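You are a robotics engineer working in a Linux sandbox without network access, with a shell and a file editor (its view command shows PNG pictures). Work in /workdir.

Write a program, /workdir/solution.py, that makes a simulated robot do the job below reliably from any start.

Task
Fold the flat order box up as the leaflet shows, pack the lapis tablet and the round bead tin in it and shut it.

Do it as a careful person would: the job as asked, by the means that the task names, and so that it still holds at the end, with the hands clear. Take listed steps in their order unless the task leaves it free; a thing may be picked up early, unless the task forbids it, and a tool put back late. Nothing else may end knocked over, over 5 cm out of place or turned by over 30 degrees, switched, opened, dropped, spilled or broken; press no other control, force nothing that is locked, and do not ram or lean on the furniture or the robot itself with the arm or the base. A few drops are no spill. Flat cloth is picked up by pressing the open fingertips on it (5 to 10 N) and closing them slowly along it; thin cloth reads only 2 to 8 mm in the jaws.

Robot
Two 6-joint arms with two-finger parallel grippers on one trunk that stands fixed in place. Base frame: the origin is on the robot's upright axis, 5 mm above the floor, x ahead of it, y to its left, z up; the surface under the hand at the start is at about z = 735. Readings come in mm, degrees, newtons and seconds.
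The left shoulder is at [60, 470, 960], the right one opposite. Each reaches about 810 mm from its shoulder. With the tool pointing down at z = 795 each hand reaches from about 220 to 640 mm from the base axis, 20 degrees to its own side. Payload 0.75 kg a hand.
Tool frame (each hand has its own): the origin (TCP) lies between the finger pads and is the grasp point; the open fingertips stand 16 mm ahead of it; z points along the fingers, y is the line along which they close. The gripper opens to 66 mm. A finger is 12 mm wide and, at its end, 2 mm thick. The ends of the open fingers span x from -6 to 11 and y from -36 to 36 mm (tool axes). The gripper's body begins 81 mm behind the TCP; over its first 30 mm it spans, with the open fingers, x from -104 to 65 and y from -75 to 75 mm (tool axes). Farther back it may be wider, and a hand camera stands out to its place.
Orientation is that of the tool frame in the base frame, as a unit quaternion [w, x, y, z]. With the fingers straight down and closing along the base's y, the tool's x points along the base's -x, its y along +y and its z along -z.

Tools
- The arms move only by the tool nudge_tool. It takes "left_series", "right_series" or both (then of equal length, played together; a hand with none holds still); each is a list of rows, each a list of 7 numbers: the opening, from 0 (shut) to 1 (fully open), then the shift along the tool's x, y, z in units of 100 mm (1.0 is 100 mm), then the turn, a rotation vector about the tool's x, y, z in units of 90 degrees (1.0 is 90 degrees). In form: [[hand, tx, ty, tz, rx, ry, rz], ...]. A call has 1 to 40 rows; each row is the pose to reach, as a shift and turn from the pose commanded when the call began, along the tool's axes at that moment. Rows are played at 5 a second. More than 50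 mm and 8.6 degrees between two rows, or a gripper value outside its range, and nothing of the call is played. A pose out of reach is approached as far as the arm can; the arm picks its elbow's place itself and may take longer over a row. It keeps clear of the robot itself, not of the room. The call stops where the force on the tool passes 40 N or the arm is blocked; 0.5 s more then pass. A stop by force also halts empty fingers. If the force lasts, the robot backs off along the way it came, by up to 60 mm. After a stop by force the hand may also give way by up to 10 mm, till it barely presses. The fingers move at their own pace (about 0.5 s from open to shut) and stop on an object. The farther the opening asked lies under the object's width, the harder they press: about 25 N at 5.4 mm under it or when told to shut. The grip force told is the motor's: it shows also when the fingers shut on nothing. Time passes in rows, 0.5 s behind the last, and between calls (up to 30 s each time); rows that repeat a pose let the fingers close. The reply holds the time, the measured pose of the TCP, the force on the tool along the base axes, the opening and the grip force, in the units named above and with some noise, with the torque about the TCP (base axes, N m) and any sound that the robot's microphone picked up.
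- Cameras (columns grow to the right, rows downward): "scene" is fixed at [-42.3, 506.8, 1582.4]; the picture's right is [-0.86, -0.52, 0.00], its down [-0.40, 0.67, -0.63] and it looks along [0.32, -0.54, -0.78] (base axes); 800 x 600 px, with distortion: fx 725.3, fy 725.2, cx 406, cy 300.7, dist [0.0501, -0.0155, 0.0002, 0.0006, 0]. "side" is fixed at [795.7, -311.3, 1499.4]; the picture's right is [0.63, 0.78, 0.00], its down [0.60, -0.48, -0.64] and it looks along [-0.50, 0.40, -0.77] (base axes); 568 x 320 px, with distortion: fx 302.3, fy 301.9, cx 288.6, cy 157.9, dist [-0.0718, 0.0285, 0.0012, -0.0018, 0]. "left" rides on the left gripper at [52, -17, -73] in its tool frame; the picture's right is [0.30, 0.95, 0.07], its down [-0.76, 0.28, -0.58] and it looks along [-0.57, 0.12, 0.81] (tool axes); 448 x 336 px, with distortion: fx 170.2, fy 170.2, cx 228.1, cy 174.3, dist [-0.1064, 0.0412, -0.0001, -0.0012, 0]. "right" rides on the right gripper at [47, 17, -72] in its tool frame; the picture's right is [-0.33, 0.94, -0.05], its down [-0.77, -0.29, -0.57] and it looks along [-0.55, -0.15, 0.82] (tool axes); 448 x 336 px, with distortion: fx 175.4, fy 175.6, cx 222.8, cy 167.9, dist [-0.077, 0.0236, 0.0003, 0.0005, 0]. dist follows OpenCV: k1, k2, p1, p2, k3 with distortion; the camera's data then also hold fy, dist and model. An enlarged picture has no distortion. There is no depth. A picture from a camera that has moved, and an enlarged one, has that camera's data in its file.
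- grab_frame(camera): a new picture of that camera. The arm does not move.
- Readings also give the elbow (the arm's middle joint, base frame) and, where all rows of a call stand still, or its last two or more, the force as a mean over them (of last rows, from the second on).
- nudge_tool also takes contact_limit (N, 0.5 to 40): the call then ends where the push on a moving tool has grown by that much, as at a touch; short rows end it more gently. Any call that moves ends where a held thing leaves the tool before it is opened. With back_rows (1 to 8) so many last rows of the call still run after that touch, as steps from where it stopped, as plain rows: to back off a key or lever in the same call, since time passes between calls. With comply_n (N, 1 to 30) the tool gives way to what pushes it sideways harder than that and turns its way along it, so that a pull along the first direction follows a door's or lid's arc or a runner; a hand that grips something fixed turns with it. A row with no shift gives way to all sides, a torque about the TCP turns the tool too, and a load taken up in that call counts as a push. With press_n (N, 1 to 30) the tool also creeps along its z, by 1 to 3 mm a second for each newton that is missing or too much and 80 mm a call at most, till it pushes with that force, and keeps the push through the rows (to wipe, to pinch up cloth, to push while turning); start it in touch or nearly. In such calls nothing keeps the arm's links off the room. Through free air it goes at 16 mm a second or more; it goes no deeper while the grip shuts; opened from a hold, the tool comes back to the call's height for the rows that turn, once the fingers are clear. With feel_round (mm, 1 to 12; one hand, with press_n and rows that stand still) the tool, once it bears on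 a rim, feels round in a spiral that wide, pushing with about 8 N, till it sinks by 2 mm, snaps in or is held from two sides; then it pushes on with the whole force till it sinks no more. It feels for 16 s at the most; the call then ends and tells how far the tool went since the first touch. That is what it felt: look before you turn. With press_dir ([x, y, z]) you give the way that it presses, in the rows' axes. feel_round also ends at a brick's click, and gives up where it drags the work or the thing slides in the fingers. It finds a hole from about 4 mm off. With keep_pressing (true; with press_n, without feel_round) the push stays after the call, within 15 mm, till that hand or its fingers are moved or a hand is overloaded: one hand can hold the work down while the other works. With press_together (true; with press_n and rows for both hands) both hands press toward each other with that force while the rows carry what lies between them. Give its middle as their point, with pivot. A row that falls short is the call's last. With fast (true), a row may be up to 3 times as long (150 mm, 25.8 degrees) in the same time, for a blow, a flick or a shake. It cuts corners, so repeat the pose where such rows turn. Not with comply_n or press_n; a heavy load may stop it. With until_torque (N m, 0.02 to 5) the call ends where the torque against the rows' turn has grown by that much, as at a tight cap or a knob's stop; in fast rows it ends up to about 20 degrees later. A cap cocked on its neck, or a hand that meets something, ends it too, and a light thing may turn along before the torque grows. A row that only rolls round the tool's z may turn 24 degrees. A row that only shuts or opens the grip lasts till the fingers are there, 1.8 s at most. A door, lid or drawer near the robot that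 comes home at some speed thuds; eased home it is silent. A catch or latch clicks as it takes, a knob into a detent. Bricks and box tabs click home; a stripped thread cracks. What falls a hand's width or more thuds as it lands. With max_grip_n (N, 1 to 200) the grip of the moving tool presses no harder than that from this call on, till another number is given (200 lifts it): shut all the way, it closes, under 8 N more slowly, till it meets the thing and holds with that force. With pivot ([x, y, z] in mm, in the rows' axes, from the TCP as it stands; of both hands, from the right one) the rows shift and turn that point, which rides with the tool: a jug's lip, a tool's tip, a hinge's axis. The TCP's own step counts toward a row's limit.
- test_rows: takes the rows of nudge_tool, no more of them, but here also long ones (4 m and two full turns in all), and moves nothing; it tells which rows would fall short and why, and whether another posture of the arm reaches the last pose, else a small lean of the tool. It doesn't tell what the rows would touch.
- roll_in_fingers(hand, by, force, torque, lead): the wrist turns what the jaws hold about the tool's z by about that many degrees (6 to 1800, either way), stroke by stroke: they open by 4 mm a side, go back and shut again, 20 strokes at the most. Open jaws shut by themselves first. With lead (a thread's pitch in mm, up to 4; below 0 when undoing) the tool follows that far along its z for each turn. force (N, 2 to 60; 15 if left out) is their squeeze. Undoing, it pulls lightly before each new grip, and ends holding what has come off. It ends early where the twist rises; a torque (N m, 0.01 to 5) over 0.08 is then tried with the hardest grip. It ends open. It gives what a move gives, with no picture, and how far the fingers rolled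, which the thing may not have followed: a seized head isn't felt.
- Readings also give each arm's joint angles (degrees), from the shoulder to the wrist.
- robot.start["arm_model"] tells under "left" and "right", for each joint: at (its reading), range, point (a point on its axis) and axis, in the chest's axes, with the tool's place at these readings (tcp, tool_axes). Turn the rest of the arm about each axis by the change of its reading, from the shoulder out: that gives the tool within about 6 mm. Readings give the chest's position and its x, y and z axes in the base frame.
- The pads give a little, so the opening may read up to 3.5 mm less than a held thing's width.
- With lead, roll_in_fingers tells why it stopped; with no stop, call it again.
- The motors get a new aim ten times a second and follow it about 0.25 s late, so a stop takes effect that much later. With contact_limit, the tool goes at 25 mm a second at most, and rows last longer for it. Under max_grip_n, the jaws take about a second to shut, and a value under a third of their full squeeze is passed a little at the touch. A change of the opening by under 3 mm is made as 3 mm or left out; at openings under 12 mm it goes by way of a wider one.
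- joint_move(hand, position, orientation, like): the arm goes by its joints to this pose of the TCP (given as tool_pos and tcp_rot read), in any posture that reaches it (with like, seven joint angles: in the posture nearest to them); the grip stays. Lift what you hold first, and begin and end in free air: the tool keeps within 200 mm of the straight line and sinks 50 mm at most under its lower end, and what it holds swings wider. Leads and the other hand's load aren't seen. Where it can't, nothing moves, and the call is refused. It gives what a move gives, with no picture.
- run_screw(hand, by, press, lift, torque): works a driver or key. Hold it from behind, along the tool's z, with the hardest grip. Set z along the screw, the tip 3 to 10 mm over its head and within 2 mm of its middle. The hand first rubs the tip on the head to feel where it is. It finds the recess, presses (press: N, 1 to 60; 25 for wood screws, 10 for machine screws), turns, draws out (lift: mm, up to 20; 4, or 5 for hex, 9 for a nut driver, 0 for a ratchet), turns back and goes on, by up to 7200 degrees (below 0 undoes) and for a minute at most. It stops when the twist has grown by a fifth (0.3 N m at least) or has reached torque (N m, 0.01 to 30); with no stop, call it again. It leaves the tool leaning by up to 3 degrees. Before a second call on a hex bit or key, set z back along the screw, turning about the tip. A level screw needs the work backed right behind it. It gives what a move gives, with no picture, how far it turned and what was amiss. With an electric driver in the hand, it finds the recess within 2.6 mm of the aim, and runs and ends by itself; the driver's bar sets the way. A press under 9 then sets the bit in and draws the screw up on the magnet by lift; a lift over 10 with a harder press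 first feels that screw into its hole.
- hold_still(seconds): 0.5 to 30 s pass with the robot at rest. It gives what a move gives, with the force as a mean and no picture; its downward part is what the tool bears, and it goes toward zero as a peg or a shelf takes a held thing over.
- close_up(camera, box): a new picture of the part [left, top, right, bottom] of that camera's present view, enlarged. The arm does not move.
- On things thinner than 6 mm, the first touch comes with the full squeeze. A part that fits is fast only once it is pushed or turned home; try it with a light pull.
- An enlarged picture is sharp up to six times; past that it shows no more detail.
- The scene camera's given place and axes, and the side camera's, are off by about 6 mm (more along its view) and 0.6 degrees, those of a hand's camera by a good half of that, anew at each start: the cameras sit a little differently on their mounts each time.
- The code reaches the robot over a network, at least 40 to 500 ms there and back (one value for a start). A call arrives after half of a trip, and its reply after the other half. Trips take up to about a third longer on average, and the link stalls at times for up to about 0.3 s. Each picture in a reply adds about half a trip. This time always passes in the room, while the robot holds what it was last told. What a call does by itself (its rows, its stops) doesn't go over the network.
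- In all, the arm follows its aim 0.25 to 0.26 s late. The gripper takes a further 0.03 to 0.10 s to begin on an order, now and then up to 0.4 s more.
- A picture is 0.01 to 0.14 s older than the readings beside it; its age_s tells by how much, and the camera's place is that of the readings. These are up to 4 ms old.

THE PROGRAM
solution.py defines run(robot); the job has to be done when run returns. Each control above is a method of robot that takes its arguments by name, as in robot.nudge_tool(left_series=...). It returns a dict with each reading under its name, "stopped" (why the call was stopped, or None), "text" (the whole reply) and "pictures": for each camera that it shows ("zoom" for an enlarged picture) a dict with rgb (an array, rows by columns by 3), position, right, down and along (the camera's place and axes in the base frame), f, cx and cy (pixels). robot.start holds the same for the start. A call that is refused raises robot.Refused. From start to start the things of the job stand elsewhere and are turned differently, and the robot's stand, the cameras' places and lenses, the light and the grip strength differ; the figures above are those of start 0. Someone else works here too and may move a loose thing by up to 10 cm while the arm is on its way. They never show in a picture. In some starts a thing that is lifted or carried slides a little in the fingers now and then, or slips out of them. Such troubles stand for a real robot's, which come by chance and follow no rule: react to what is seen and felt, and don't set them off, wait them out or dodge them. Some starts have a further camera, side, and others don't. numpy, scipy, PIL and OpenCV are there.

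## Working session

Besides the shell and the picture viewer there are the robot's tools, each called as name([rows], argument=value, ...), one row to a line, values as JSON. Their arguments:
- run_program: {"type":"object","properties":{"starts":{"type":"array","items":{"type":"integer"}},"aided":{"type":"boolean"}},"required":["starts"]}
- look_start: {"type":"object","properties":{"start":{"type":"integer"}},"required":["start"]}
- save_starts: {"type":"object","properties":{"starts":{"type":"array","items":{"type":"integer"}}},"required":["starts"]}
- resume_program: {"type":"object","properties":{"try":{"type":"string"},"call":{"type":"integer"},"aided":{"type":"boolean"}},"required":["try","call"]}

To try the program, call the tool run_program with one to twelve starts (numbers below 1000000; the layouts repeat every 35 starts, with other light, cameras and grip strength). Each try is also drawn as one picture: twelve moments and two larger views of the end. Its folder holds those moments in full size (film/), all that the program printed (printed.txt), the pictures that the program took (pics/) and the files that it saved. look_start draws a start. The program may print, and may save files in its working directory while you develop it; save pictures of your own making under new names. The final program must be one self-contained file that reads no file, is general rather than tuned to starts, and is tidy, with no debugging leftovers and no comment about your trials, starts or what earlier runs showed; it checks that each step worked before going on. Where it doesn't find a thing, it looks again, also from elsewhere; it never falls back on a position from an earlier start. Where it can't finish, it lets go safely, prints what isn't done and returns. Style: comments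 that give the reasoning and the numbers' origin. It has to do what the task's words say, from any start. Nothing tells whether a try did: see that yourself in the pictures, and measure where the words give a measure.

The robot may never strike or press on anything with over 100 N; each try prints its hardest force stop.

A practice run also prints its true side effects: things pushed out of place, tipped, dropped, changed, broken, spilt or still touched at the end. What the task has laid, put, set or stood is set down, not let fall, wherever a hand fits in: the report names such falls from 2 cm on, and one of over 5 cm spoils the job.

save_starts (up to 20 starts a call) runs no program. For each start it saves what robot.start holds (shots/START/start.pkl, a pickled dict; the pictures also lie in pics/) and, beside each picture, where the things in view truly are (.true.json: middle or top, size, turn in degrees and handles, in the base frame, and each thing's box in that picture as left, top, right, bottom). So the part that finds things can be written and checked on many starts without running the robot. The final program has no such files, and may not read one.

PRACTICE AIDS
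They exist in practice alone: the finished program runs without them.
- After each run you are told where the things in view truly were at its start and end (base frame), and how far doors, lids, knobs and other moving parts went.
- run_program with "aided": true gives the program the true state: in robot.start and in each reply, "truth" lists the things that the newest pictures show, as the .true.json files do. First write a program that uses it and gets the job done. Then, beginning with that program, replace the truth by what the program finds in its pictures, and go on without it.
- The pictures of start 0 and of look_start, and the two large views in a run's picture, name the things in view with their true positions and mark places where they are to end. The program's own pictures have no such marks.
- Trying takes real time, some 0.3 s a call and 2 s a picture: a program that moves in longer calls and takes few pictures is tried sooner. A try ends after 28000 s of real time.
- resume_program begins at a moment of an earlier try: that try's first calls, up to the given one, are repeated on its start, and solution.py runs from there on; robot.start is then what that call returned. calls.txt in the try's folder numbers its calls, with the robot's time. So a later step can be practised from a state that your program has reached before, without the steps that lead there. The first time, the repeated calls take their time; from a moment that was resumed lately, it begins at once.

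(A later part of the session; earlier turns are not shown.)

```bash
cd /workdir && cat src/40_room.py src/50_bench.py
```

```text
# ---------------------------------------------------------------- keeping clear

DECK_FRONT, DECK_TOP = 173, 842     # the robot's own deck, between its shoulders
LEAFLET_HEIGHT, LEAFLET_LEAN = 280, .2      # its board leans back by more than this per mm of height
AMPLE = 20                          # mm of room to spare, beyond which more is no better


def hands_margin(one, other):
    """The hands' places are known well against each other and the card, and the balls stand out
    over them by 2 mm or more, so there each mm counts four times."""
    return 4 * ((cdist(one[:, :3], other[:, :3]) - one[:, None, 3] - other[:, 3]).min() + 2)


class Room:
    """The table, and what the arms have to keep clear of."""

    def __init__(self):
        self.table = 738.0      # about; the cameras find it to a mm
        self.to_edge = self.to_leaflet = np.full(TABLE.xy.shape[:2], 999.)

    def chart(self, views, blank):
        """The mat's outline is the table's. What hides much of it from all views is the leaflet."""
        def parts(mask):
            return cv2.connectedComponents(cv2.morphologyEx(np.uint8(mask), cv2.MORPH_OPEN, np.ones((3, 3))))[1]

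        seen, _, votes = np.sum([view.shows(TABLE.at(self.table)) for view in views], 0)
        mat = votes > seen / 6
        free = parts(mat | (TABLE.distance(TABLE.paint(blank.faces())) < 8))
        free = free == lookup(free, TABLE.index(blank.frame[:3, 3]))
        table = TABLE.hull(TABLE.xy[free & mat])
        x, y = np.moveaxis(TABLE.xy, -1, 0)
        hidden = parts(~free & ((TABLE.distance(table) < -20) | (x > 400) & (y < 100)))
        large = [part for part in np.unique(hidden[x > 560]) if part and (hidden == part).sum() > 800]
        self.to_edge, self.to_leaflet = -TABLE.distance(table), TABLE.distance(np.isin(hidden, large))

    def footing(self, points):
        """How far these points are from the table's edge; its wooden border is over 20 mm wide."""
        return lookup(self.to_edge, TABLE.index(points)) + 20

    def from_leaflet(self, points):
        height = points[..., 2] - self.table
        beside = lookup(self.to_leaflet, TABLE.index(points - LEAFLET_LEAN * height[..., None] * X))
        return np.maximum(beside, height - LEAFLET_HEIGHT) - 3

    def margin(self, arm, step, card):
        """Room to spare for an arm at this step, in mm, and its body there. A degree to a joint's
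        limit, or to the straight wrist that cannot be steered, counts as 2 mm."""
        q = arm.solve(step.pose)
        body = arm.body(q, step.grip)
        x, _, z, radius = body.T
        deck = np.hypot(np.maximum(x - DECK_FRONT, 0), np.maximum(z - DECK_TOP, 0))
        deck += np.minimum(np.maximum(x - DECK_FRONT, z - DECK_TOP), 0)
        q = q - arm.offset
        # The fingers may touch the table and the card.
        return min(AMPLE, 2 * (arm.slack(q) - 5), 2 * (q[4] - 10), (deck - radius).min(),
                   (self.from_leaflet(body[:, :3]) - radius).min(), 2 * (z - radius - self.table)[8:].min(),
                   4 * ((cdist(body[8:, :3], card) - radius[8:, None]).min(initial=AMPLE) + 3)), body


def slanted(arm, lean, tilt=0.0, turn=0.0):
    """A hand that leans back toward its own side, tilts its top along x, and closes along x."""
    return rz(turn) @ ry(tilt) @ aim([0, -arm.side * sin(lean), -cos(lean)], arm.side * X)


class Mover(Arms):
    """Takes the hands from one piece of work to the next."""

    def __init__(self, robot, room):
        super().__init__(robot)
        self.room = room
        self.card = np.zeros((0, 3))    # points along the box's edges

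    def margin(self, arm, steps):
        """Room to spare along a path, with the other hand where it is."""
        other = self.other(arm)
        beside = other.body(other.solve(other.tip), other.width)
        return min(min(spare, hands_margin(body, beside) / 2)
                   for spare, body in (self.room.margin(arm, step, self.card) for step in steps))

    def over(self, arm, T, height):
        lowest = (arm.body(arm.solve(T), OPEN) @ [0, 0, 1, -1]).min()
        return raised(T, max(0, self.room.table + height - lowest))

    def lift(self, arm, height):
        """Let go of any push and rise until all of the hand is that high over the table."""
        T = self.over(arm, arm.goal, height)
        if T[2, 3] > arm.goal[2, 3] + 3 or arm.push.any():
            self.move({arm: [arm.goal, T]}, 160)

    def cross(self, arm, step, height):
        """Rise, and cross by the joints, clear of the other arm, to the place above `step`."""
        self.lift(arm, height)
        first, last = arm.solve(arm.goal), arm.solve(self.over(arm, step.pose, height))

        def by_way_of(*stops):
            return [Step(arm.forward(q), step.grip) for a, b in zip(stops, stops[1:])
                    for q in np.linspace(a, b, int(abs(b - a).max() / 7) + 2)[1:]]

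        def aside(q, back, out, up):
            return arm.solve(pose([-back, arm.side * out, up]) @ arm.forward(q))

        def spare(steps):
            dip = max(self.over(arm, s.pose, height)[2, 3] - s.pose[2, 3] for s in steps)
            return min(self.margin(arm, steps), AMPLE + 10 - 2 * dip)

        route = by_way_of(first, last)
        if spare(route) < AMPLE:
            route = max([route] + [by_way_of(first, aside(first, *by), aside(last, *by), last) for by in (
                (0, 40, 20), (0, 90, 40), (0, 150, 60), (0, 0, 80), (50, 0, 40), (50, 80, 60))], key=spare)
        if spare(route) < -6:
            raise Trouble(f"the {arm.name} hand has no way through")
        if not self.move({arm: route}, 200):
            raise Trouble(f"the {arm.name} hand met something on its way")


# ---------------------------------------------------------------- the bench

# Work is told in the box's frame. A way to do a hand's part of it is a dict of named strokes, each
# a list of steps; the hand comes down onto its first step from above. A scene gives the ways that
# each of the hands working at one time has to choose from.
Choice = namedtuple("Choice", "margin ways bodies")


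def at(point, axes, grip, finger=0, push=(0, 0, 0)):
    """A step for the middle between the fingertips, or for the finger on that side of it."""
    return Step(pose(point, axes) @ pose([0, -finger * grip / 2, 0]), grip, np.array(push, float))


def above(step, by):
    return Step(raised(step.pose, by), step.grip)


def placed(frame, step):
    return Step(frame @ step.pose, step.grip, frame[:3, :3] @ step.push)


def pins(arm, spots, brace=0):
    """Ways to pin the card to the table with the shut fingers. The soft joints pass on a good half
    of a push, so this gives the 25 N that keep the box from skidding."""
    return [dict(hover=[at([x, y, 32], axes, 0)], press=[at([x, y, 4], axes, 0), at([x, y, 4], axes, 0, 0, (brace, 0, -45))])
            for x, y in spots for roll, lean, turn in product((0, 45, -45, 90), (36, 26), (0, 25))
            for axes in [slanted(arm, lean, 0, turn * arm.side) @ rz(roll)]]


def side_pinch(arm, box, k, y, lean):
    a = box.angles[SIDES[k] + " side"]
    return at([k * (SIDE_X + 24 * cos(a)), y, CARD / 2 + 24 * sin(a)], slanted(arm, lean), 30)


class Bench:
    """The robot at its table, with what it knows of the things on it."""

    def __init__(self, robot):
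        self.room = Room()
        self.arms = Mover(robot, self.room)
        self.left, self.right = self.arms.both
        self.eyes = Eyes(robot, self.arms.both)
        self.calibration = Calibration([self.eyes.cameras[arm.name] for arm in self.arms.both])
        self.box = Box(pose([400, 0, self.room.table]))
        self.items = {}

    def know(self, box):
        self.box, self.arms.card = box, box.edges()

    # ------------------------------------------------------------ moving about the box

    def choose(self, box, scene, least=-6):
        """The ways with the most room for this scene, the first among equals; None if none has
        more than `least`."""
        card, rated = box.edges(), []
        for arm, ways in scene.items():
            rated.append([])
            for way in ways:
                steps, margin, bodies = sum(way.values(), []), AMPLE, []
                for step in steps + [above(steps[0], max(0, 80 - steps[0].pose[2, 3]))]:
                    spare, body = self.room.margin(arm, placed(box.frame, step), card)
                    margin = min(margin, spare)
                    bodies.append(body)
                    if margin <= least:
                        break
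                else:
                    rated[-1].append((margin, way, np.vstack(bodies)))
            if not rated[-1]:
                return None
        best = None
        for pair in product(*[sorted(options, key=lambda option: -option[0]) for options in rated]):
            margins, ways, bodies = zip(*pair)
            if min(margins) > least:
                margin = min(*margins, hands_margin(*bodies) if len(pair) > 1 else AMPLE)
                if margin > least:
                    least, best = margin, Choice(margin, ways, bodies)
        return best

    def ways(self, scene):
        choice = self.choose(self.box, scene)
        if not choice:
            raise Trouble("the hands have no room")
        return choice.ways

    def headroom(self):
        return max(self.arms.card[:, 2].max(initial=0) - self.room.table, 20) + 22

    def together(self, strokes, speed=60, rest=0):
        paths = {arm: [placed(self.box.frame, step) for step in stroke] for arm, stroke in strokes.items()}
        if not self.arms.move(paths, speed, False, rest):
            raise Trouble("a hand was stopped")

    def go(self, arm, stroke, speed=60, rest=0):
        self.together({arm: stroke}, speed, rest)

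    def grip(self, arm, opening):
        self.arms.move({arm: Step(arm.goal, opening)}, free=False, rest=3)

    def approach(self, arm, step):
        """Bring a hand above a step, see that the box is still where it was, and come down."""
        self.arms.cross(arm, placed(self.box.frame, step), self.headroom())
        aimed = self.box.frame @ step.pose
        self.look(arm)
        if norm(between(aimed, self.box.frame @ step.pose)[:3]) > 15:
            raise Trouble("the box has moved")
        if not self.arms.move({arm: placed(self.box.frame, step)}, 140):
            raise Trouble(f"the {arm.name} hand met something")
        self.arms.settle(arm)

    def pin(self, arm, way):
        self.approach(arm, *way["hover"])
        self.go(arm, way["press"], 45)

    def park(self, *arms):
        for arm in arms:
            self.arms.cross(arm, at([320, arm.side * 340, self.room.table + 160], slanted(arm, 15), OPEN), self.headroom())
            if not arm.in_step:
                self.arms.swing(arm, raised(arm.goal, 10))

    # ------------------------------------------------------------ looking

    def look(self, *arms):
        """Follow the box in new pictures; if it is not near where it was, search the table."""
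        views = self.eyes.close_ups(padded(self.box.edges(), 30), arms)
        box, doubt = fit_box(views, self.box)
        if doubt > 4 or misfit(views, box) > .02:
            views = [self.eyes.whole(name) for name in self.eyes.cameras]
            guesses = sorted((found for view in views for found in find_box(view, self.box)), key=lambda found: -found[0])
            box, doubt = min((fit_box(views, guess) for _, guess in guesses[:3]), key=lambda fit: fit[1] + 100 * misfit(views, fit[0]))
            if doubt > 4 or misfit(views, box) > .02:
                raise Trouble("the box is not to be seen")
        self.know(box)

    def measure(self, name, expected, *arms):
        """See how far a crease is folded."""
        swept = [apply(self.box.folded({name: a}).places()[name], slab(name)[0]) for a in (0, 45, 90, 130)]
        views = self.eyes.close_ups(padded(np.vstack(swept), 20), arms)
        self.know(self.box.folded({name: measure_fold(views, self.box, name, expected)}))
        return self.box.angles[name]

    def lookouts(self, arm):
        """Steps from which a hand's camera has the table in view, in postures that differ much."""
        return [at([x, arm.side * y, self.room.table + z], slanted(arm, lean, tilt, arm.side * turn), OPEN)
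                for x, y, z, lean, tilt, turn in ((380, 330, 242, 10, 0, 0), (330, 200, 262, 0, 15, 60), (330, 350, 162, 30, -15, 20))]

    def survey(self):
        """Find the blank, the arms' errors, the table and the leaflet."""
        for arm in self.arms.both:
            self.arms.lift(arm, 200)
            self.arms.swing(arm, raised(arm.goal, 10))
        for _ in range(3):
            views = []
            for arm in sorted(self.arms.both, key=lambda arm: arm.side * arm.tip[1, 3]):
                for step in self.lookouts(arm):
                    self.arms.cross(arm, step, 100)
                    views.append(self.eyes.whole(arm.name))
                any(map(self.calibration.sight_fingers, views[-3:]))
            fixed = [self.eyes.whole(name) for name in self.eyes.fixed]
            self.calibration.lies.append(self.find_blank(views + fixed).frame)
            for view in filter(self.calibration.sight_blank, views):
                view.camera.balance(view, Box(self.calibration.lies[-1]))
            self.chart(views + fixed)
            if self.calibrate():
                return self.chart(views + fixed)
        raise Trouble("the flat box is not to be found")

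    def find_blank(self, views):
        """Of the likeliest places in all views, the one where most of its outline fits."""
        def fitting(found):
            _, blank, view = found
            count, _ = fit_camera(view, lambda reach: box_outline(view, blank, reach))
            view.pose = view.camera.true_pose(view)
            return count

        found = sorted(((*found, view) for view in views for found in find_box(view, self.box)), key=lambda found: -found[0])
        return max(found[:6], key=fitting)[1]

    def adopt_calibration(self):
        self.know(Box(self.calibration.lies[-1]))
        self.room.table = self.box.frame[2, 3]
        for view in self.eyes.close_ups(padded(self.box.edges(), 40), ()):
            count, _ = fit_camera(view, lambda reach: box_outline(view, self.box, reach), (40, 20, 8, 4, 2), (8, 1))
            if count > 70:
                view.camera.mount = view.pose @ inv(view.told) @ view.camera.told
                view.camera.balance(view, self.box)

    def chart(self, views):
        self.adopt_calibration()
        for view in views:
            view.pose = view.camera.true_pose(view)
        self.room.chart(views, self.box)
        for name in ITEMS:
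            self.spot(name, views)

    def calibrate(self):
        """Sight the blank from near by, in postures like those of the work."""
        x, y, z = self.box.frame[:3, 3]
        for arm in self.arms.both:
            near = np.array([np.clip(x, 340, 420), arm.side * max(arm.side * y, -40), z])
            for ahead, out, up, lean, tilt in ((-80, 110, 60, 10, 0), (-60, 100, 100, 25, 30), (0, 30, 80, 40, 0),
                                               (90, 110, 60, 25, 0), (60, 100, 90, 20, -35)):
                step = max((at(near + [ahead + shift, arm.side * out, up], slanted(arm, lean, tilt), OPEN)
                            for shift in (0, -40, 40, -80)), key=lambda step: self.arms.margin(arm, [step]))
                if self.arms.margin(arm, [step]) > 10:
                    self.arms.cross(arm, step, 50)
                    self.calibration.sight_blank(self.eyes.whole(arm.name))
            self.park(arm)
        return self.calibration.agrees()

    def spot(self, name, views, area=Grid((150, -450), (750, 550), 2.5)):
        """Look for an item on the table, away from the other one."""
        allowed = (self.room.footing(area.xy) > 15) & (lookup(self.room.to_leaflet, TABLE.index(area.xy)) > 10)
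        for other in self.items.values():
            if other and other.name != name:
                allowed &= norm(area.xy - other.frame[:2, 3], axis=-1) > 35
        self.items[name] = find_item(views, name, area, self.room.table, allowed)
        return self.items[name]

    def spot_near(self, name, place):
        return self.spot(name, self.eyes.close_ups(padded(place, 90), [self.left]), Grid(place - 80, place + 80, 1.5))

    def seek(self, name):
        """Look for an item all over the table, from one place after the other."""
        views = []
        for step in self.lookouts(self.left):
            self.arms.cross(self.left, step, self.headroom())
            views += [self.eyes.whole(camera) for camera in self.eyes.cameras]
            if self.spot(name, views):
                return self.items[name]
        raise Trouble(f"the {name} is not to be found")

    # ------------------------------------------------------------ carrying

    def carry(self, name, places):
        """Take an item to the first of these places that suits, and see that it lies there."""
        arm, arms = self.left, self.arms
        for _ in range(5):
            item = self.items[name] or self.seek(name)
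            grasp, place = max(product(grasps(item), places), key=lambda way: arms.margin(
                arm, [Step(raised(frame @ way[0], up), OPEN) for frame in (item.frame, way[1]) for up in (0, 70)]))
            arms.cross(arm, Step(item.frame @ grasp, OPEN), max(self.headroom(), 70))
            seen = self.spot_near(name, item.frame[:3, 3])
            if not seen:
                continue
            frame = min((seen.frame, seen.frame @ pose(axes=rz(180))), key=lambda T: abs(between(item.frame, T)[5]))
            if norm(between(item.frame, frame)) > 15:
                continue
            take, put = Step(frame @ grasp, OPEN), Step(place @ grasp, seen.size[1] - 12)
            arms.move({arm: above(take, 24)}, 140)
            arms.settle(arm)
            arms.move({arm: take}, 40, False)
            self.grip(arm, put.grip)
            self.items[name] = None
            if self.deliver(take, put, seen.size[1]):
                seen = self.spot_near(name, place[:3, 3])
                if seen and norm((seen.frame - place)[:2, 3]) < 12:
                    return
        raise Trouble(f"the {name} keeps getting away")

    def deliver(self, take, put, width):
        """Set down what the left hand has gripped, if it keeps hold of it on the way."""
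        arm, arms = self.left, self.arms
        arms.lift(arm, 15)
        if arm.width > width - 8:
            arms.cross(arm, put, self.headroom())
        if arm.width < width - 8:
            return False
        arms.move({arm: above(put, 10)}, 140)
        arms.move({arm: put._replace(push=-3 * Z)}, 30, False, 1)
        self.grip(arm, min(OPEN, width + 14))
        arms.lift(arm, 80)
        return True

    def slide(self, frame):
        """Wipe the flat blank part of the way to a new place, under two fingertips."""
        shift = (frame - self.box.frame)[:3, 3]
        shift *= min(1.1, 130 / norm(shift))
        # Pressed on the line through its middle, it does not turn. A hand that pushes away from
        # its shoulder wedges itself against the table, so pulling counts for more.
        spots = [np.clip([0, -50, 4] + ahead * unit(shift) @ self.box.frame[:3, :3], (-25, -200, 4), (25, 150, 4))
                 for ahead in (0, 50, 110, 200)]
        ways = [(arm, placed(self.box.frame, at(spot, slanted(arm, lean), 60)))
                for spot in spots for lean in (15, 30) for arm in self.arms.both]
        arm, step = max(ways, key=lambda way: self.arms.margin(way[0], [way[1], placed(pose(shift), way[1])])
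                        - 10 * max(0, unit(shift) @ unit(self.box.frame[:3, 3] - way[0].shoulder)))
        self.approach(arm, above(placed(inv(self.box.frame), step), 5))
        self.arms.move({arm: [step] * 6 + [placed(pose(shift), step)]}, 40, False, press_n=5,
                       press_dir=(-step.pose[2, :3]).tolist())
        arm.in_step = False
        self.know(self.box.put(pose(.9 * shift) @ self.box.frame))
        self.park(arm)
        self.look(arm)

    def shift(self, frame):
        """Carry the box by a raised side, to a new place or as far that way as a hand reaches."""
        pinches = [(arm, side_pinch(arm, self.box, k, y, lean)) for y in (0, -30, 30) for lean in (15, 30, 5)
                   for k in SIDES if self.box.angles[SIDES[k] + " side"] > 55 for arm in self.arms.both]
        for part in (1, .7, .4):
            goal = self.box.frame @ small(between(self.box.frame, frame) * part)
            margins = [self.arms.margin(arm, [placed(T, step) for T in (self.box.frame, goal) for step in (pinch, above(pinch, 50))])
                       for arm, pinch in pinches]
            if max(margins) > 4:
                break
        arm, pinch = pinches[np.argmax(margins)]
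        self.approach(arm, pinch)
        self.grip(arm, 0)
        self.know(self.box.put(goal))
        self.go(arm, [pinch._replace(grip=0)], 80)
        self.grip(arm, pinch.grip)
        self.park(arm)
        self.look(arm)


def grasps(item):
    """Ways to take an item across its width, told in its frame: upright ones first."""
    turns = range(0, 360, 30) if item.name == "tin" else (0, 180)
    return [pose(Z * (3 + 5 * sin(abs(lean))), rz(turn) @ ry(lean) @ aim(-Z, Y)) @ pose(Z * abs(lean) / 45)
            for lean in (0, 15, -15, 30, -30, 42, -42) for turn in turns]
```

```bash
cd /workdir && cat src/60_work.py src/70_job.py; cat pl.py fake.py
```

```text
# ---------------------------------------------------------------- the leaflet's steps


class Work:
    """One step of the job. `home` is where the box best stands for it (x, y, turn), by the arms'
    reach; `result` the creases it changes; `footing` the points that need the table under them."""

    result, footing = {}, []

    def __init__(self, bench):
        self.bench, self.left, self.right = bench, bench.left, bench.right

    def scenes(self, box):
        raise NotImplementedError

    def do(self):
        """Try it once; says whether it worked."""
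        raise NotImplementedError


class Fold(Work):
    """Stand up a side, a wing or the flap: the left hand pins the card, a finger of the right one
    rubs the edge up off the table, gets under it and pushes it over. Card keeps about 0.55 of a
    fold beyond the first 10 degrees, and 0.65 if it is held there for some seconds."""

    def __init__(self, bench, name, home, along, spots, peak, dwell, rest, brace=0):
        super().__init__(bench)
        self.name, self.home, self.result = name, home, {name: rest}
        self.along, self.peak, self.dwell, self.tries = along, peak, dwell, 0
        self.panel = panel = PANELS[name]
        self.length = (panel.outline @ panel.out[:2]).max() - panel.hinge @ panel.out
        self.footing = [self.point(self.length + 8, 0)[:2], spots[0]]
        self.scene = {self.right: [self.strokes(lean, tilt) for tilt in (15, 8) for lean in (27, 18, 10, 0)],
                      self.left: pins(self.left, spots, brace)}

    def point(self, out, up):
        return self.panel.hinge + self.along * abs(np.cross(Z, self.panel.out)) + out * self.panel.out + up * Z

    def strokes(self, lean, tilt):
        out, length = self.panel.out, self.length
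        # Tilted outward, the outer finger's pad is a ramp for the card's edge.
        axes = about(np.cross(Z, out), tilt) @ slanted(self.right, lean, 0, 90 * out[1])

        def step(x, z, push=0, down=0, grip=OPEN):
            return at(self.point(x, z + 4.85 * sin(lean)), axes, grip, np.sign(axes[:, 1] @ out), -push * out - down * Z)

        def arc(a, depth, push):
            """The fingertip `depth` below the edge of the panel at `a` degrees."""
            b = max(a, 70)
            return step(length * cos(a) + 1.5 * sin(a) - depth * cos(b), 1.5 + length * sin(a) - 1.5 * cos(a) - depth * sin(b),
                        push * sin(b), -push * cos(b), OPEN - a / 3)

        return dict(hover=[step(length + 7, 8)],
                    land=[step(length + 7, 3), step(length + 7, -1, 0, 4), step(length - 2, -1, 3, 4), step(length, 0, 26, 4)],
                    rub=[step(length * cos(a), length * sin(a), 26) for a in (9, 18, 27)],
                    leave=[step(length + 3, length * sin(20)), step(length + 10, 10)],
                    under=[step(length + 6, 1), step(length - 2, 1), step(length - 2, 1, 8), arc(20, 10, 8), arc(35, 13, 8)],
                    over=[arc(a, 12, 12) for a in np.linspace(50, self.peak, 7)],
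                    back=[arc(a, 10, 0) for a in np.linspace(self.peak, self.peak / 2, 4)] + [step(length / 2, 65, 0, 0, 50)])

    def scenes(self, box):
        return [self.scene]

    def do(self):
        bench, arm, name = self.bench, self.right, self.name
        way, pin = bench.ways(self.scene)
        bench.pin(self.left, pin)
        if self.panel.parent == "lid":
            bench.know(bench.box.folded({"floor": bench.box.angles["back wall"], "lid": 0}))
        bench.approach(arm, *way["hover"])
        if bench.box.angles[name] < 20:
            harder = 1 + .2 * self.tries
            bench.go(arm, [step._replace(push=step.push * harder) for step in way["land"] + way["rub"]], 21)
            bench.go(arm, way["leave"])
        self.tries += 1
        bench.go(arm, way["under"], 30)
        bench.go(arm, way["over"], rest=5 * self.dwell)
        bench.go(arm, way["back"], 80)
        bench.know(bench.box.folded(self.result))
        bench.look(arm)
        return bench.measure(name, self.result[name], arm) > self.result[name] - 12


class Ear(Work):
    """Turn an ear in. One finger sweeps it inside, the other follows from outside, and the jaws
    squeeze it back against its side, from where it springs to a right angle."""

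    home = 415, 10, 0

    def __init__(self, bench, k, end, squeeze):
        super().__init__(bench)
        self.name, self.k, self.squeeze = f"{SIDES[k]} {end} ear", k, squeeze
        self.result = {self.name: 87}
        self.arm, self.holder = (self.left, self.right) if end == "front" else (self.right, self.left)
        self.pins = pins(self.holder, [(0, -self.arm.side * y) for y in (38, 15)])

    def strokes(self, side, lean, tilt):
        k, e = self.k, self.arm.side

        def step(a, z, grip, finger):
            hinge = SIDE_X + 24 * cos(side)
            return at([k * (hinge - 38 * sin(a)), e * (EAR_Y + 3 + 38 * cos(a)), z], slanted(self.arm, lean, k * tilt),
                      grip, finger * k * e)

        return dict(hover=[step(-25, 16, 45, 1)],
                    sweep=[step(a, 16, 45, 1) for a in range(0, 81, 20)],
                    change=[step(50, 16, 45, 1), step(20, 16, 45, 1), step(20, 60, 45, 1), step(10, 60, 20, -1), step(10, 30, 20, -1)],
                    follow=[step(a, 30, 38 * sin(a) + np.interp(a, (90, 130), (14, 2)), -1) for a in range(30, 136, 15)],
                    squeeze=[step(180, 30, self.squeeze, 1)],
                    back=[step(180, 30, 32, 1), step(180, 65, 32, 1)])

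    def scenes(self, box):
        side = box.angles[SIDES[self.k] + " side"]
        return [{self.arm: [self.strokes(side, lean, tilt) for tilt in (4, 0) for lean in (20, 12, 28)], self.holder: self.pins}]

    def do(self):
        bench, arm = self.bench, self.arm
        way, pin = bench.ways(*self.scenes(bench.box))
        bench.pin(self.holder, pin)
        hover, *strokes = way.values()
        bench.approach(arm, *hover)
        for stroke in strokes:
            bench.go(arm, stroke)
        bench.know(bench.box.folded(self.result))
        bench.look(arm)
        return bench.measure(self.name, self.result[self.name], arm) > 70


class Front(Work):
    """Raise the front wall, roll the inner wall over the ears and press its tabs into their slots."""

    name, home, footing = "front wall", Ear.home, [(45, 165)]
    result = {"front wall": 90, "wall top": 87, "inner wall": 92, **{f"{side} {part}": 90 for side in SIDES.values() for part in ("side", "front ear")}}

    def strokes(self):
        def step(y, z, lean, grip, finger, push=(0, 0)):
            return at([45, y, z], aim([0, -sin(lean), -cos(lean)], Y), grip, finger, [0, -push[0], -push[1]])

        def arc(a, r, grip=60, finger=1):
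            return step(FRONT_Y + r * cos(a), 2 + r * sin(a), 45, grip, finger)

        def astride(y, z, lean, push=(0, 0)):
            return step(y, z, lean, (79 - y) / cos(lean), -1, push)

        return dict(
            hover=[arc(1, 114)], under=[arc(0, 86)],
            lift=[arc(20, 65), arc(50, 44), arc(75, 38), arc(90, 38)],
            change=[arc(60, 40), arc(30, 60), arc(30, 125), arc(25, 100, 0, -1)],
            stand=[arc(a, 84, 0, -1) for a in (40, 60, 75)] + [astride(78, 88, 45, (3, 0))],
            roll=[astride(64, 86, 41, (4, 2)), astride(49, 78, 35, (3, 3)), astride(39, 66, 28, (0, 4)), astride(34, 52, 22, (0, 4))],
            down=[astride(34, 38, 12, (0, 4)), astride(34, 24, 0, (0, 5)), astride(35, 7, 0, (0, 4))],
            nip=[astride(56, 6, 0)], free=[step(96, 9, 0, OPEN, 1)],
            again=[step(100, 36, 15, OPEN, 1), step(98, 38, 32, OPEN, 1), step(80, 38, 32, OPEN, 1), astride(38, 64, 30)],
            wipe=[astride(37, 41, 14, (0, 2)), astride(43, 29, 3, (0, 2)), astride(52, 21, 0)],
            pinch=[astride(63, 18, 0), step(73, 18, 0, 7, 0)],
            back=[step(96, 18, 0, OPEN, 1)])

    def scenes(self, box):
        way = self.strokes()
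        presses = [dict(hover=[at([-90, 40, 75], axes, 0)], press=[at([-62, 70.5, 61], axes, 0), at([-62, 70.5, 52], axes, 0)])
                   for lean in (5, 10, 15) for tilt in (-6, -12, -18) for axes in [slanted(self.right, lean, tilt)]]
        return [{self.left: [way]}, {self.right: [dict(pinch=[side_pinch(self.right, box, 1, -25, 35)])]},
                {self.right: presses, self.left: [dict(pinch=way["pinch"][::-1])]}]

    def do(self):
        bench, left, right = self.bench, self.left, self.right
        (way,), (hold,), (ridge, _) = map(bench.ways, self.scenes(bench.box))
        slip_under(bench, left, way, *hold["pinch"], 20)
        for stroke, speed, rest in (("lift", 60, 0), ("change", 100, 0), ("stand", 60, 0), ("roll", 60, 0), ("down", 60, 0), ("nip", 20, 2),
                                    ("free", 60, 2), ("again", 80, 0), ("wipe", 50, 0), ("pinch", 15, 2)):
            bench.go(left, way[stroke], speed, rest)
        bench.grip(right, 30)
        bench.know(bench.box.folded(self.result))
        bench.approach(right, *ridge["hover"])
        bench.arms.clicks = 0
        bench.go(right, ridge["press"], 50)
        for force in (25, 40, 50, 50, 60):
            bench.go(right, [ridge["press"][-1]._replace(push=-force * Z)], 40, 5)
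            if bench.arms.clicks:
                break
        bench.go(right, ridge["press"][::-1] + ridge["hover"])
        bench.park(right)
        bench.go(left, way["back"], rest=3)
        bench.park(left)
        bench.look(left)
        return bench.measure(self.name, 90, left) > 80


def slip_under(bench, arm, way, pinch, height):
    """Put a fingertip under a flat panel while the other hand raises the box by a side. That hand
    then goes on holding the box down."""
    other = bench.arms.other(arm)
    bench.approach(other, pinch)
    bench.grip(other, 0)
    bench.approach(arm, *way["hover"])
    held = Step(inv(bench.box.frame) @ other.goal, 0)
    bench.go(other, [above(held, height)])
    bench.go(arm, way["under"], 40)
    bench.go(other, [held, held._replace(push=-30 * Z)])


def behind(x, a, r, lean=45, grip=OPEN):
    """A step for the right hand's lower finger, on an arc about the back wall's crease."""
    return at([x, BACK_Y - r * cos(a), 2 + r * sin(a)], aim([0, sin(lean), -cos(lean)], Y), grip, -1)


def rising(x, length):
    return [behind(x, a, length - depth, lean) for a, depth, lean in
            ((15, 14, 55), (30, 14, 60), (45, 20, 60), (60, 28, 58), (75, 32, 54), (90, 34, 50))]


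class Back(Work):
    """Crease the back wall by raising it, then lay it down again: the wings and the flap can only
    be folded with the lid on the table."""

    name, home, footing, result = "back wall", (405, 112, 0), [(0, -300)], {"back wall": 9}

    def scenes(self, box):
        def arc(*place):
            return behind(0, *place)

        way = dict(hover=[arc(.5, 243)], under=[arc(0, 218)], lift=rising(0, 230),
                   change=[arc(70, 200), arc(50, 208), arc(32, 220), arc(30, 290, 40), arc(45, 280, 30, 0),
                           arc(60, 262, 25, 0), arc(70, 245, 20, 0), arc(70, 200, 15, 0)],
                   lay=[arc(a, 170, 15, 0) for a in (60, 45, 30, 15, 1)], back=[arc(25, 170, 15, 0)])
        # Leaning less, the left hand would be in the lid's way.
        return [{self.right: [way]}, {self.left: [dict(pinch=[side_pinch(self.left, box, k, -15, 37)]) for k in SIDES]}]

    def do(self):
        bench, arm = self.bench, self.right
        (way,), (hold,) = map(bench.ways, self.scenes(bench.box))
        slip_under(bench, arm, way, *hold["pinch"], 38)
        for stroke, speed, rest in (("lift", 100, 0), ("change", 150, 0), ("lay", 80, 2), ("back", 100, 0)):
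            bench.go(arm, way[stroke], speed, rest)
        bench.grip(self.left, 30)
        angle = bench.measure(self.name, self.result[self.name], arm)
        return 3 < angle < 20


class Shut(Work):
    """Close the lid. Nothing latches it: it stays down by the wings, which spring out against the
    sides. So both hands have to squeeze them in while the lid comes down."""

    name, home, footing = "lid", (400, 115, 15), []

    def scenes(self, box):
        left, right = self.left, self.right

        def on_lid(a, x, depth):
            return [x, BACK_Y + 97 * sin(a) + depth * cos(a), WALL + CARD / 2 + 97 * cos(a) - depth * sin(a)]

        def astride(a, x, push=0, tilt=31):
            return at(on_lid(a, x, -2), about([0, sin(a), cos(a)], -tilt) @ slanted(right, max(20, 45 - a)), OPEN, -1, push * X)

        def on_wing(a, x, push=0):
            return at(on_lid(a, x, 31), about([0, 1, -1], 28) @ slanted(left, 45), 0, 0, -push * X)

        def before(x, y, z, lean=35, push=0):
            return at([x, y, z], slanted(left, lean), 0, 0, -push * Z)

        squeeze = (29, 108, 0), (29, 92, 6), (29, 82, 12), (29, 74, 15), (29, 74, 15), (40, 74, 15), (50, 74, 15), (61, 74, 15), (61, 100, 0)
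        around = [before(20, 100, 70, 40), before(115, 90, 80, 45)]
        return [{right: [dict(hover=[behind(-40, 2, 205)], under=[behind(-40, 2, 178)], lift=rising(-40, 191),
                              lean=[astride(10, -52, 0, 0), astride(25, -52), astride(42, -52)],
                              squeeze=[astride(a, 56 - x, push) for a, x, push in squeeze],
                              tuck=[astride(a, -44, 0, 20) for a in (70, 76, 81)],
                              press=[astride(91, -44, 0, 20)], back=[astride(a, -44, 0, 20) for a in (80, 60)])]},
                {left: [dict(hover=[before(0, 73, 63)], press=[before(0, 73, 54), before(0, 73, 54, push=25)],
                             change=[before(0, 73, 54), *around, on_wing(42, 112)],
                             squeeze=[on_wing(a, x + 2, push) for a, x, push in squeeze],
                             horn=[on_wing(55, 115), *around[::-1], before(20, 72, 62), before(20, 64, 57)],
                             back=[before(20, 80, 64), around[0]])]}]

    def do(self):
        bench, left, right = self.bench, self.left, self.right
        (push,), (guide,) = map(bench.ways, self.scenes(bench.box))
        bench.pin(left, guide)
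        bench.approach(right, *push["hover"])
        for stroke, speed in (("under", 40), ("lift", 90), ("lean", 85)):
            bench.go(right, push[stroke], speed)
        bench.go(left, guide["change"], 100)
        bench.together({left: guide["squeeze"], right: push["squeeze"]}, 35)
        bench.go(left, guide["horn"], 90)
        bench.go(right, push["tuck"], 40)
        bench.go(left, guide["back"])
        bench.go(right, push["press"], 30, 10)
        bench.go(right, push["back"])
        bench.know(bench.box.folded({"back wall": 90, "lid": 90, "near wing": 88, "far wing": 88, "flap": 90}))
        bench.park(left, right)
        bench.look(left)
        return bench.measure("lid", 90, left, right) > 85


class Pack(Work):
    """Lay an item on the floor of the box, where the box will be shut."""

    home = Shut.home

    def __init__(self, bench, name, x):
        super().__init__(bench)
        self.name, self.x = name, x

    def scenes(self, box):
        return Shut(self.bench).scenes(box)

    def do(self):
        self.bench.carry(self.name, [self.bench.box.frame @ pose([self.x, -5, CARD], rz(turn)) for turn in (90, -90)])
        return True


# ---------------------------------------------------------------- the job

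ROOMY, ENOUGH = 12, 3       # mm to spare: asked of a new place, and of one where the box already is


class Job:
    """Takes the box through the leaflet's steps, each at a place where the hands have room for it."""

    def __init__(self, robot):
        self.robot = robot
        self.bench = bench = Bench(robot)
        self.todo = [
            Fold(bench, "far side", None, -25, [(-12, 10), (-12, 35)], 133, 9, 84),
            Fold(bench, "near side", Ear.home, -40, [(20, 0), (20, 25)], 133, 9, 84, -9),
            Ear(bench, -1, "back", 10), Ear(bench, 1, "back", 10), Ear(bench, -1, "front", 14), Ear(bench, 1, "front", 14),
            Front(bench), Back(bench),
            Fold(bench, "far wing", Back.home, -205, [(-30, -185), (-30, -160)], 100, 0, 52),
            Fold(bench, "near wing", Back.home, -205, [(30, -185), (30, -160)], 100, 0, 52),
            Fold(bench, "flap", Back.home, 0, [(0, -150)], 143, 5, 86),
            Pack(bench, "tablet", -28), Pack(bench, "tin", 36), Shut(bench)]
        self.places = {}

    def room_for(self, work, box, least):
        """Room to spare for a step with the box there, and the choices of ways; None if it is
        no more than `least`."""
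        room = self.bench.room
        feet = apply(box.frame, [[x, y, 0] for x, y in [*product((-60, 60), (-60, 60)), *work.footing]])
        margin, choices = min(room.footing(feet).min(), room.from_leaflet(box.edges()).min()), []
        for scene in work.scenes(box) if margin > least else []:
            choices.append(self.bench.choose(box, scene, least))
            if not choices[-1]:
                return None
        return (min([margin] + [choice.margin for choice in choices]), choices) if choices else None

    def place_for(self, work, box):
        """The place nearest to its home where a step has room, and to which the box can be brought."""
        turn = heading(box.frame[:, 0])
        home = np.array(work.home or [*box.frame[:2, 3], turn])
        shifts = np.array(list(product(range(-135, 136, 15), range(-400, 401, 20), range(-30, 31, 10) if work.home else [0])))
        clear = min(5, self.bench.room.from_leaflet(box.edges()).min() - 5)
        least, best = -6, None
        for x, y, turn in home + shifts[np.argsort(norm(shifts * [1, 1, 2.5], axis=1))[:700]]:
            there = box.put(pose([x, y, box.frame[2, 3]], rz(turn)))
            found = self.room_for(work, there, least)
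            if found and self.bench.room.from_leaflet(swept(box, there.frame)).min() > clear:
                least, best = found[0] + 1, there
                if least > ROOMY:
                    break
        if not best:
            raise Trouble(f"there is no room on the table for the {work.name}")
        return best

    def plan(self):
        """Give each step its place. Tells how far each cell of the table is from all that is used."""
        box, used = self.bench.box, False
        for work in self.todo:
            before = box
            if not self.room_for(work, box, ROOMY if work.home else ENOUGH):
                box = self.place_for(work, box)
            self.places[work] = box.frame
            hands = np.vstack([body for choice in self.room_for(work, box, -6)[1] for body in choice.bodies])
            low = hands[hands[:, 2] - hands[:, 3] < box.frame[2, 3] + 22, :3]
            used = used | TABLE.hull(swept(before, box.frame)) | TABLE.hull(np.vstack([box.edges(), low]))
            box = box.folded(work.result)
        return TABLE.distance(used)

    def clear_away(self, name, spare):
        """If an item lies where the box will be worked on, put it aside."""
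        bench, room = self.bench, self.bench.room
        item = bench.items[name] or bench.seek(name)
        radius = norm(item.size[:2] / 2 - item.size[3]) + item.size[3]
        if lookup(spare, TABLE.index(item.frame[:3, 3])) > radius + 25:
            return
        others = [norm(TABLE.xy - other.frame[:2, 3], axis=-1) - 45 for other in bench.items.values() if other and other is not item]
        merit = np.min([spare, room.to_edge + 25, room.to_leaflet - 20, *others], 0).clip(None, radius + 35)
        merit -= norm(TABLE.xy - [400, 320], axis=-1) / 25
        turn = heading(item.frame[:, 0])
        for cell in np.argsort(-merit[::3, ::3], axis=None)[:200]:
            places = [pose([*TABLE.xy[::3, ::3].reshape(-1, 2)[cell], room.table], rz(turn + by)) for by in (0, 30, -30, 60, -60, 90, -90)]
            if max(bench.arms.margin(bench.left, [Step(place @ grasps(item)[k], OPEN)]) for place in places for k in range(6)) > ROOMY:
                return bench.carry(name, places)
        raise Trouble(f"there is no room to put the {name} aside")

    def bring(self, work):
        """Move the box, if the step has no room where it is."""
        bench = self.bench
        first = bench.box.frame
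        for _ in range(6):
            if self.room_for(work, bench.box, ENOUGH) or norm(between(bench.box.frame, self.places[work])) < 6:
                break
            (bench.shift if work.home else bench.slide)(self.places[work])
        if not work.home and norm(between(first, bench.box.frame)) > 60:
            bench.calibration.lies.append(bench.box.frame)
            if bench.calibrate():
                bench.adopt_calibration()

    def let_go(self):
        bench = self.bench
        for arm in bench.arms.both:
            if 0 < arm.width < 20 and arm.grip < arm.width - 1:
                bench.grip(arm, 30)
        bench.park(*sorted(bench.arms.both, key=lambda arm: arm.push.any()))
        bench.know(bench.box.folded({"floor": 0}))

    def finish(self, work):
        for _ in range(4):
            try:
                self.bring(work)
                done = work.do()
            except Trouble as trouble:
                print(f"{work.name}: {trouble}")
                done = False
            self.let_go()
            if done:
                return
        raise Trouble(f"the {work.name} does not come right")

    def do(self):
        self.bench.survey()
        spare = self.plan()
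        for name in ITEMS:
            self.clear_away(name, spare)
        self.bench.park(self.bench.left)
        while self.todo:
            self.finish(self.todo[0])
            self.todo.pop(0)


# offline: room from start pictures, plan, and kinematic rehearsal of the whole job
import glob,pickle,sys,time,traceback
import geo,fake
exec(''.join(open(f).read() for f in sorted(glob.glob('src/[1-9]*.py')))+open('src/devhand.py').read())
np.set_printoptions(precision=0,suppress=True,linewidth=200)
SAG[:]=0;PLAY[:]=0;PLAY_PER_NM[:]=0
def one(s):
    out=[]; t0=time.time()
    f=fake.Fake(s); f.G=globals(); f.arms={h:Arm(h,f.start) for h in('left','right')}
    cur=['']; fake.print=globals()['print']=lambda *a:out.append('!'+cur[0]+':'+' '.join(map(str,a))[:40])
    j=Job(f); b=j.bench; T=geo.truth(s); c,R,th=geo.frame(T); B=pose(c-1.5*Z,R); b.know(Box(B)); b.room.table=B[2,3]
    views=list(b.eyes.first.values()); good=[]
    for v in views:
        k,_=fit_camera(v,lambda r:box_outline(v,b.box,r),(24,16,8,4,2) if v.camera.arm else (8,4,2))
        if k>70: v.camera.balance(v,b.box); good.append(v)
    b.room.chart(good,b.box)
    for n,k in(('tablet','lapis tablet'),('tin','round bead tin')):
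        it=b.spot(n,good); t=T[k]; out.append(f"{n[:3]}{norm(it.frame[:2,3]-t['centre'][:2]):.0f}" if it else 'none')
        b.items[n]=Item(n,pose([*t['centre'][:2],B[2,3]],rz(t['yaw'] if n=='tablet' else 0)),ITEMS[n])
    b.look=lambda *a:None
    def meas(n,e,*a): b.know(b.box.folded({n:e})); return e
    b.measure=meas
    def near(n,p):
        if not b.items[n]: b.items[n]=Item(n,pose([*p[:2],B[2,3]],rz(heading(b.left.tip[:,1])+90 if n=='tablet' else 0)),ITEMS[n])
        return b.items[n]
    b.spot_near=near; dl=b.deliver; b.deliver=lambda t,p,w:dl(t,p,w-12)
    b.calibration.sight_blank=lambda v:1; b.eyes.whole=lambda n:0; b.calibration.agrees=lambda:False
    im=np.dstack([(b.room.to_edge>0)*90]*3).astype(np.uint8); im[b.room.to_leaflet<0]=255; im[TABLE.paint(b.box.faces())]=(60,140,200)
    try:
        for arm in sorted(b.arms.both,key=lambda a:a.side*a.tip[1,3]):
            b.arms.lift(arm,200)
            for st in b.lookouts(arm): b.arms.cross(arm,st,100)
        cur[0]='cal'; b.calibrate(); cur[0]='plan'
        spare=j.plan(); last=B; box=b.box; out.append('%.0fs'%(time.time()-t0))
        for w in j.todo:
            F=j.places[w]; m=j.room_for(w,box.put(F),-6)[0]; box=box.folded(w.result)
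            if F is not last or m<12: out.append(f"{''.join(x[0] for x in w.name.split()) if ' ' in w.name else w.name}({F[0,3]:.0f},{F[1,3]:.0f},{heading(F[:,0]):.0f})m{m:.0f}")
            last=F
        im[abs(spare)<4]=(0,0,255)
        for n in ITEMS: cur[0]=n; j.clear_away(n,spare); cv2.circle(im,tuple(TABLE.index(b.items[n].frame[:3,3]).astype(int).tolist()),8 if n=='tablet' else 5,(255,0,0),-1)
        b.park(b.left)
        if len(sys.argv)>2:
            for w in j.todo: cur[0]=w.name; j.finish(w)
    except Trouble as e: out.append(f'TROUBLE {cur[0]} {e}')
    except Exception: out.append(traceback.format_exc()[-600:])
    o=[]; [o.append(x) for x in out if x[:22] not in [y[:22] for y in o]]
    im=im.transpose(1,0,2)[::-1,::-1][10:160,20:270].copy(); cv2.putText(im,str(s),(3,15),0,.5,(0,255,255),2)
    return f'{s}: '+' '.join(o),im
if __name__=='__main__':
    import multiprocessing as mp
    S=list(eval(sys.argv[1])); res=mp.Pool().map(one,S,1)
    for t,_ in res: sys.stdout.write(t+'\n')
    ims=[i for _,i in res]; ims+=[ims[0]*0]*(-len(ims)%5); cv2.imwrite('tmp/m.jpg',np.vstack([np.hstack(ims[i:i+5]) for i in range(0,len(ims),5)]))
# dry run: a robot that just follows its commands
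import sys,pickle,numpy as np,runpy
from scipy.spatial.transform import Rotation as Rot
from scipy.spatial import cKDTree
class Fake:
    class Refused(Exception): pass
    def __init__(s,n):
        import json,glob
        s.start=pickle.load(open(f'shots/{n}/start.pkl','rb')); s.start['truth']=[t for f in glob.glob(f'shots/{n}/pics/*true.json') for t in json.load(open(f))['things']]
        s.r=dict(s.start,text=''); s.G=None
    def setp(s,h,T):
        s.r[h+'_tool_pos']=T[:3,3]; s.r[h+'_tcp_rot']=np.roll(Rot.from_matrix(T[:3,:3]).as_quat(),1)
        a=s.arms[h]; q=a.solve(T@s.G['TIP'],a.q)
        if abs(q[4])<7: print('near singular',h,q.round())
        a.q=q; j=np.insert(q,2,0); j[[0,4,6]]*=-a.side; s.r[h+'_joint angles']=j
    def getp(s,h): return s.G['pose'](s.r[h+'_tool_pos'],Rot.from_quat(np.roll(s.r[h+'_tcp_rot'],-1)).as_matrix())
    def joint_move(s,hand,position,orientation,like):
        a=s.arms[hand]; a.q=np.delete(like,2); a.q[[0,3,5]]*=-a.side
        s.setp(hand,s.G['pose'](position,Rot.from_quat(np.roll(orientation,-1)).as_matrix())); return s.r
    def nudge_tool(s,**k):
        T={h:s.getp(h) for h in('left','right')}; m=99
        for i in range(max(len(k.get(h+'_series',[])) for h in T)):
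            for h in T:
                if h+'_series' in k: row=k[h+'_series'][i]; s.setp(h,T[h]@s.G['small'](np.array(row[1:])*np.repeat([100,90],3))); s.r[h+'_grip_width']=row[0]*66
            if i%3==0 or i==len(k.get('left_series',k.get('right_series')))-1:
                P=[s.G['apply'](s.getp(h)@s.G['TIP'],np.vstack(s.G['hand_parts'](s.r[h+'_grip_width'],s.arms[h].side))) for h in T]
                d,ix=cKDTree(P[0]).query(P[1],distance_upper_bound=20)
                if d.min()<m: m=d.min(); wh=[s.G['apply'](np.linalg.inv(s.getp(h)@s.G['TIP']),p).round() for h,p in zip(T,(P[0][ix[d.argmin()]],P[1][d.argmin()]))]
                for h,p in zip(T,P):
                    if ((p[:,0]<174)&(p[:,2]<842)).any(): print('deck',h)
                    if p[:,2].min()<722: print('table',h,p[:,2].min())
        if m<15: print('hands',round(m),wh)
        return s.r
    def __getattr__(s,n): return lambda **k:s.r
if __name__=='__main__':
    G=runpy.run_path('solution.py'); f=Fake(int(sys.argv[1])); f.G=G; G['SAG'][:]=0; G['PLAY'][:]=0; G['PLAY_PER_NM'][:]=0; f.arms={h:G['Arm'](h,f.start) for h in('left','right')}; print=G['print']; G['run'](f)
```

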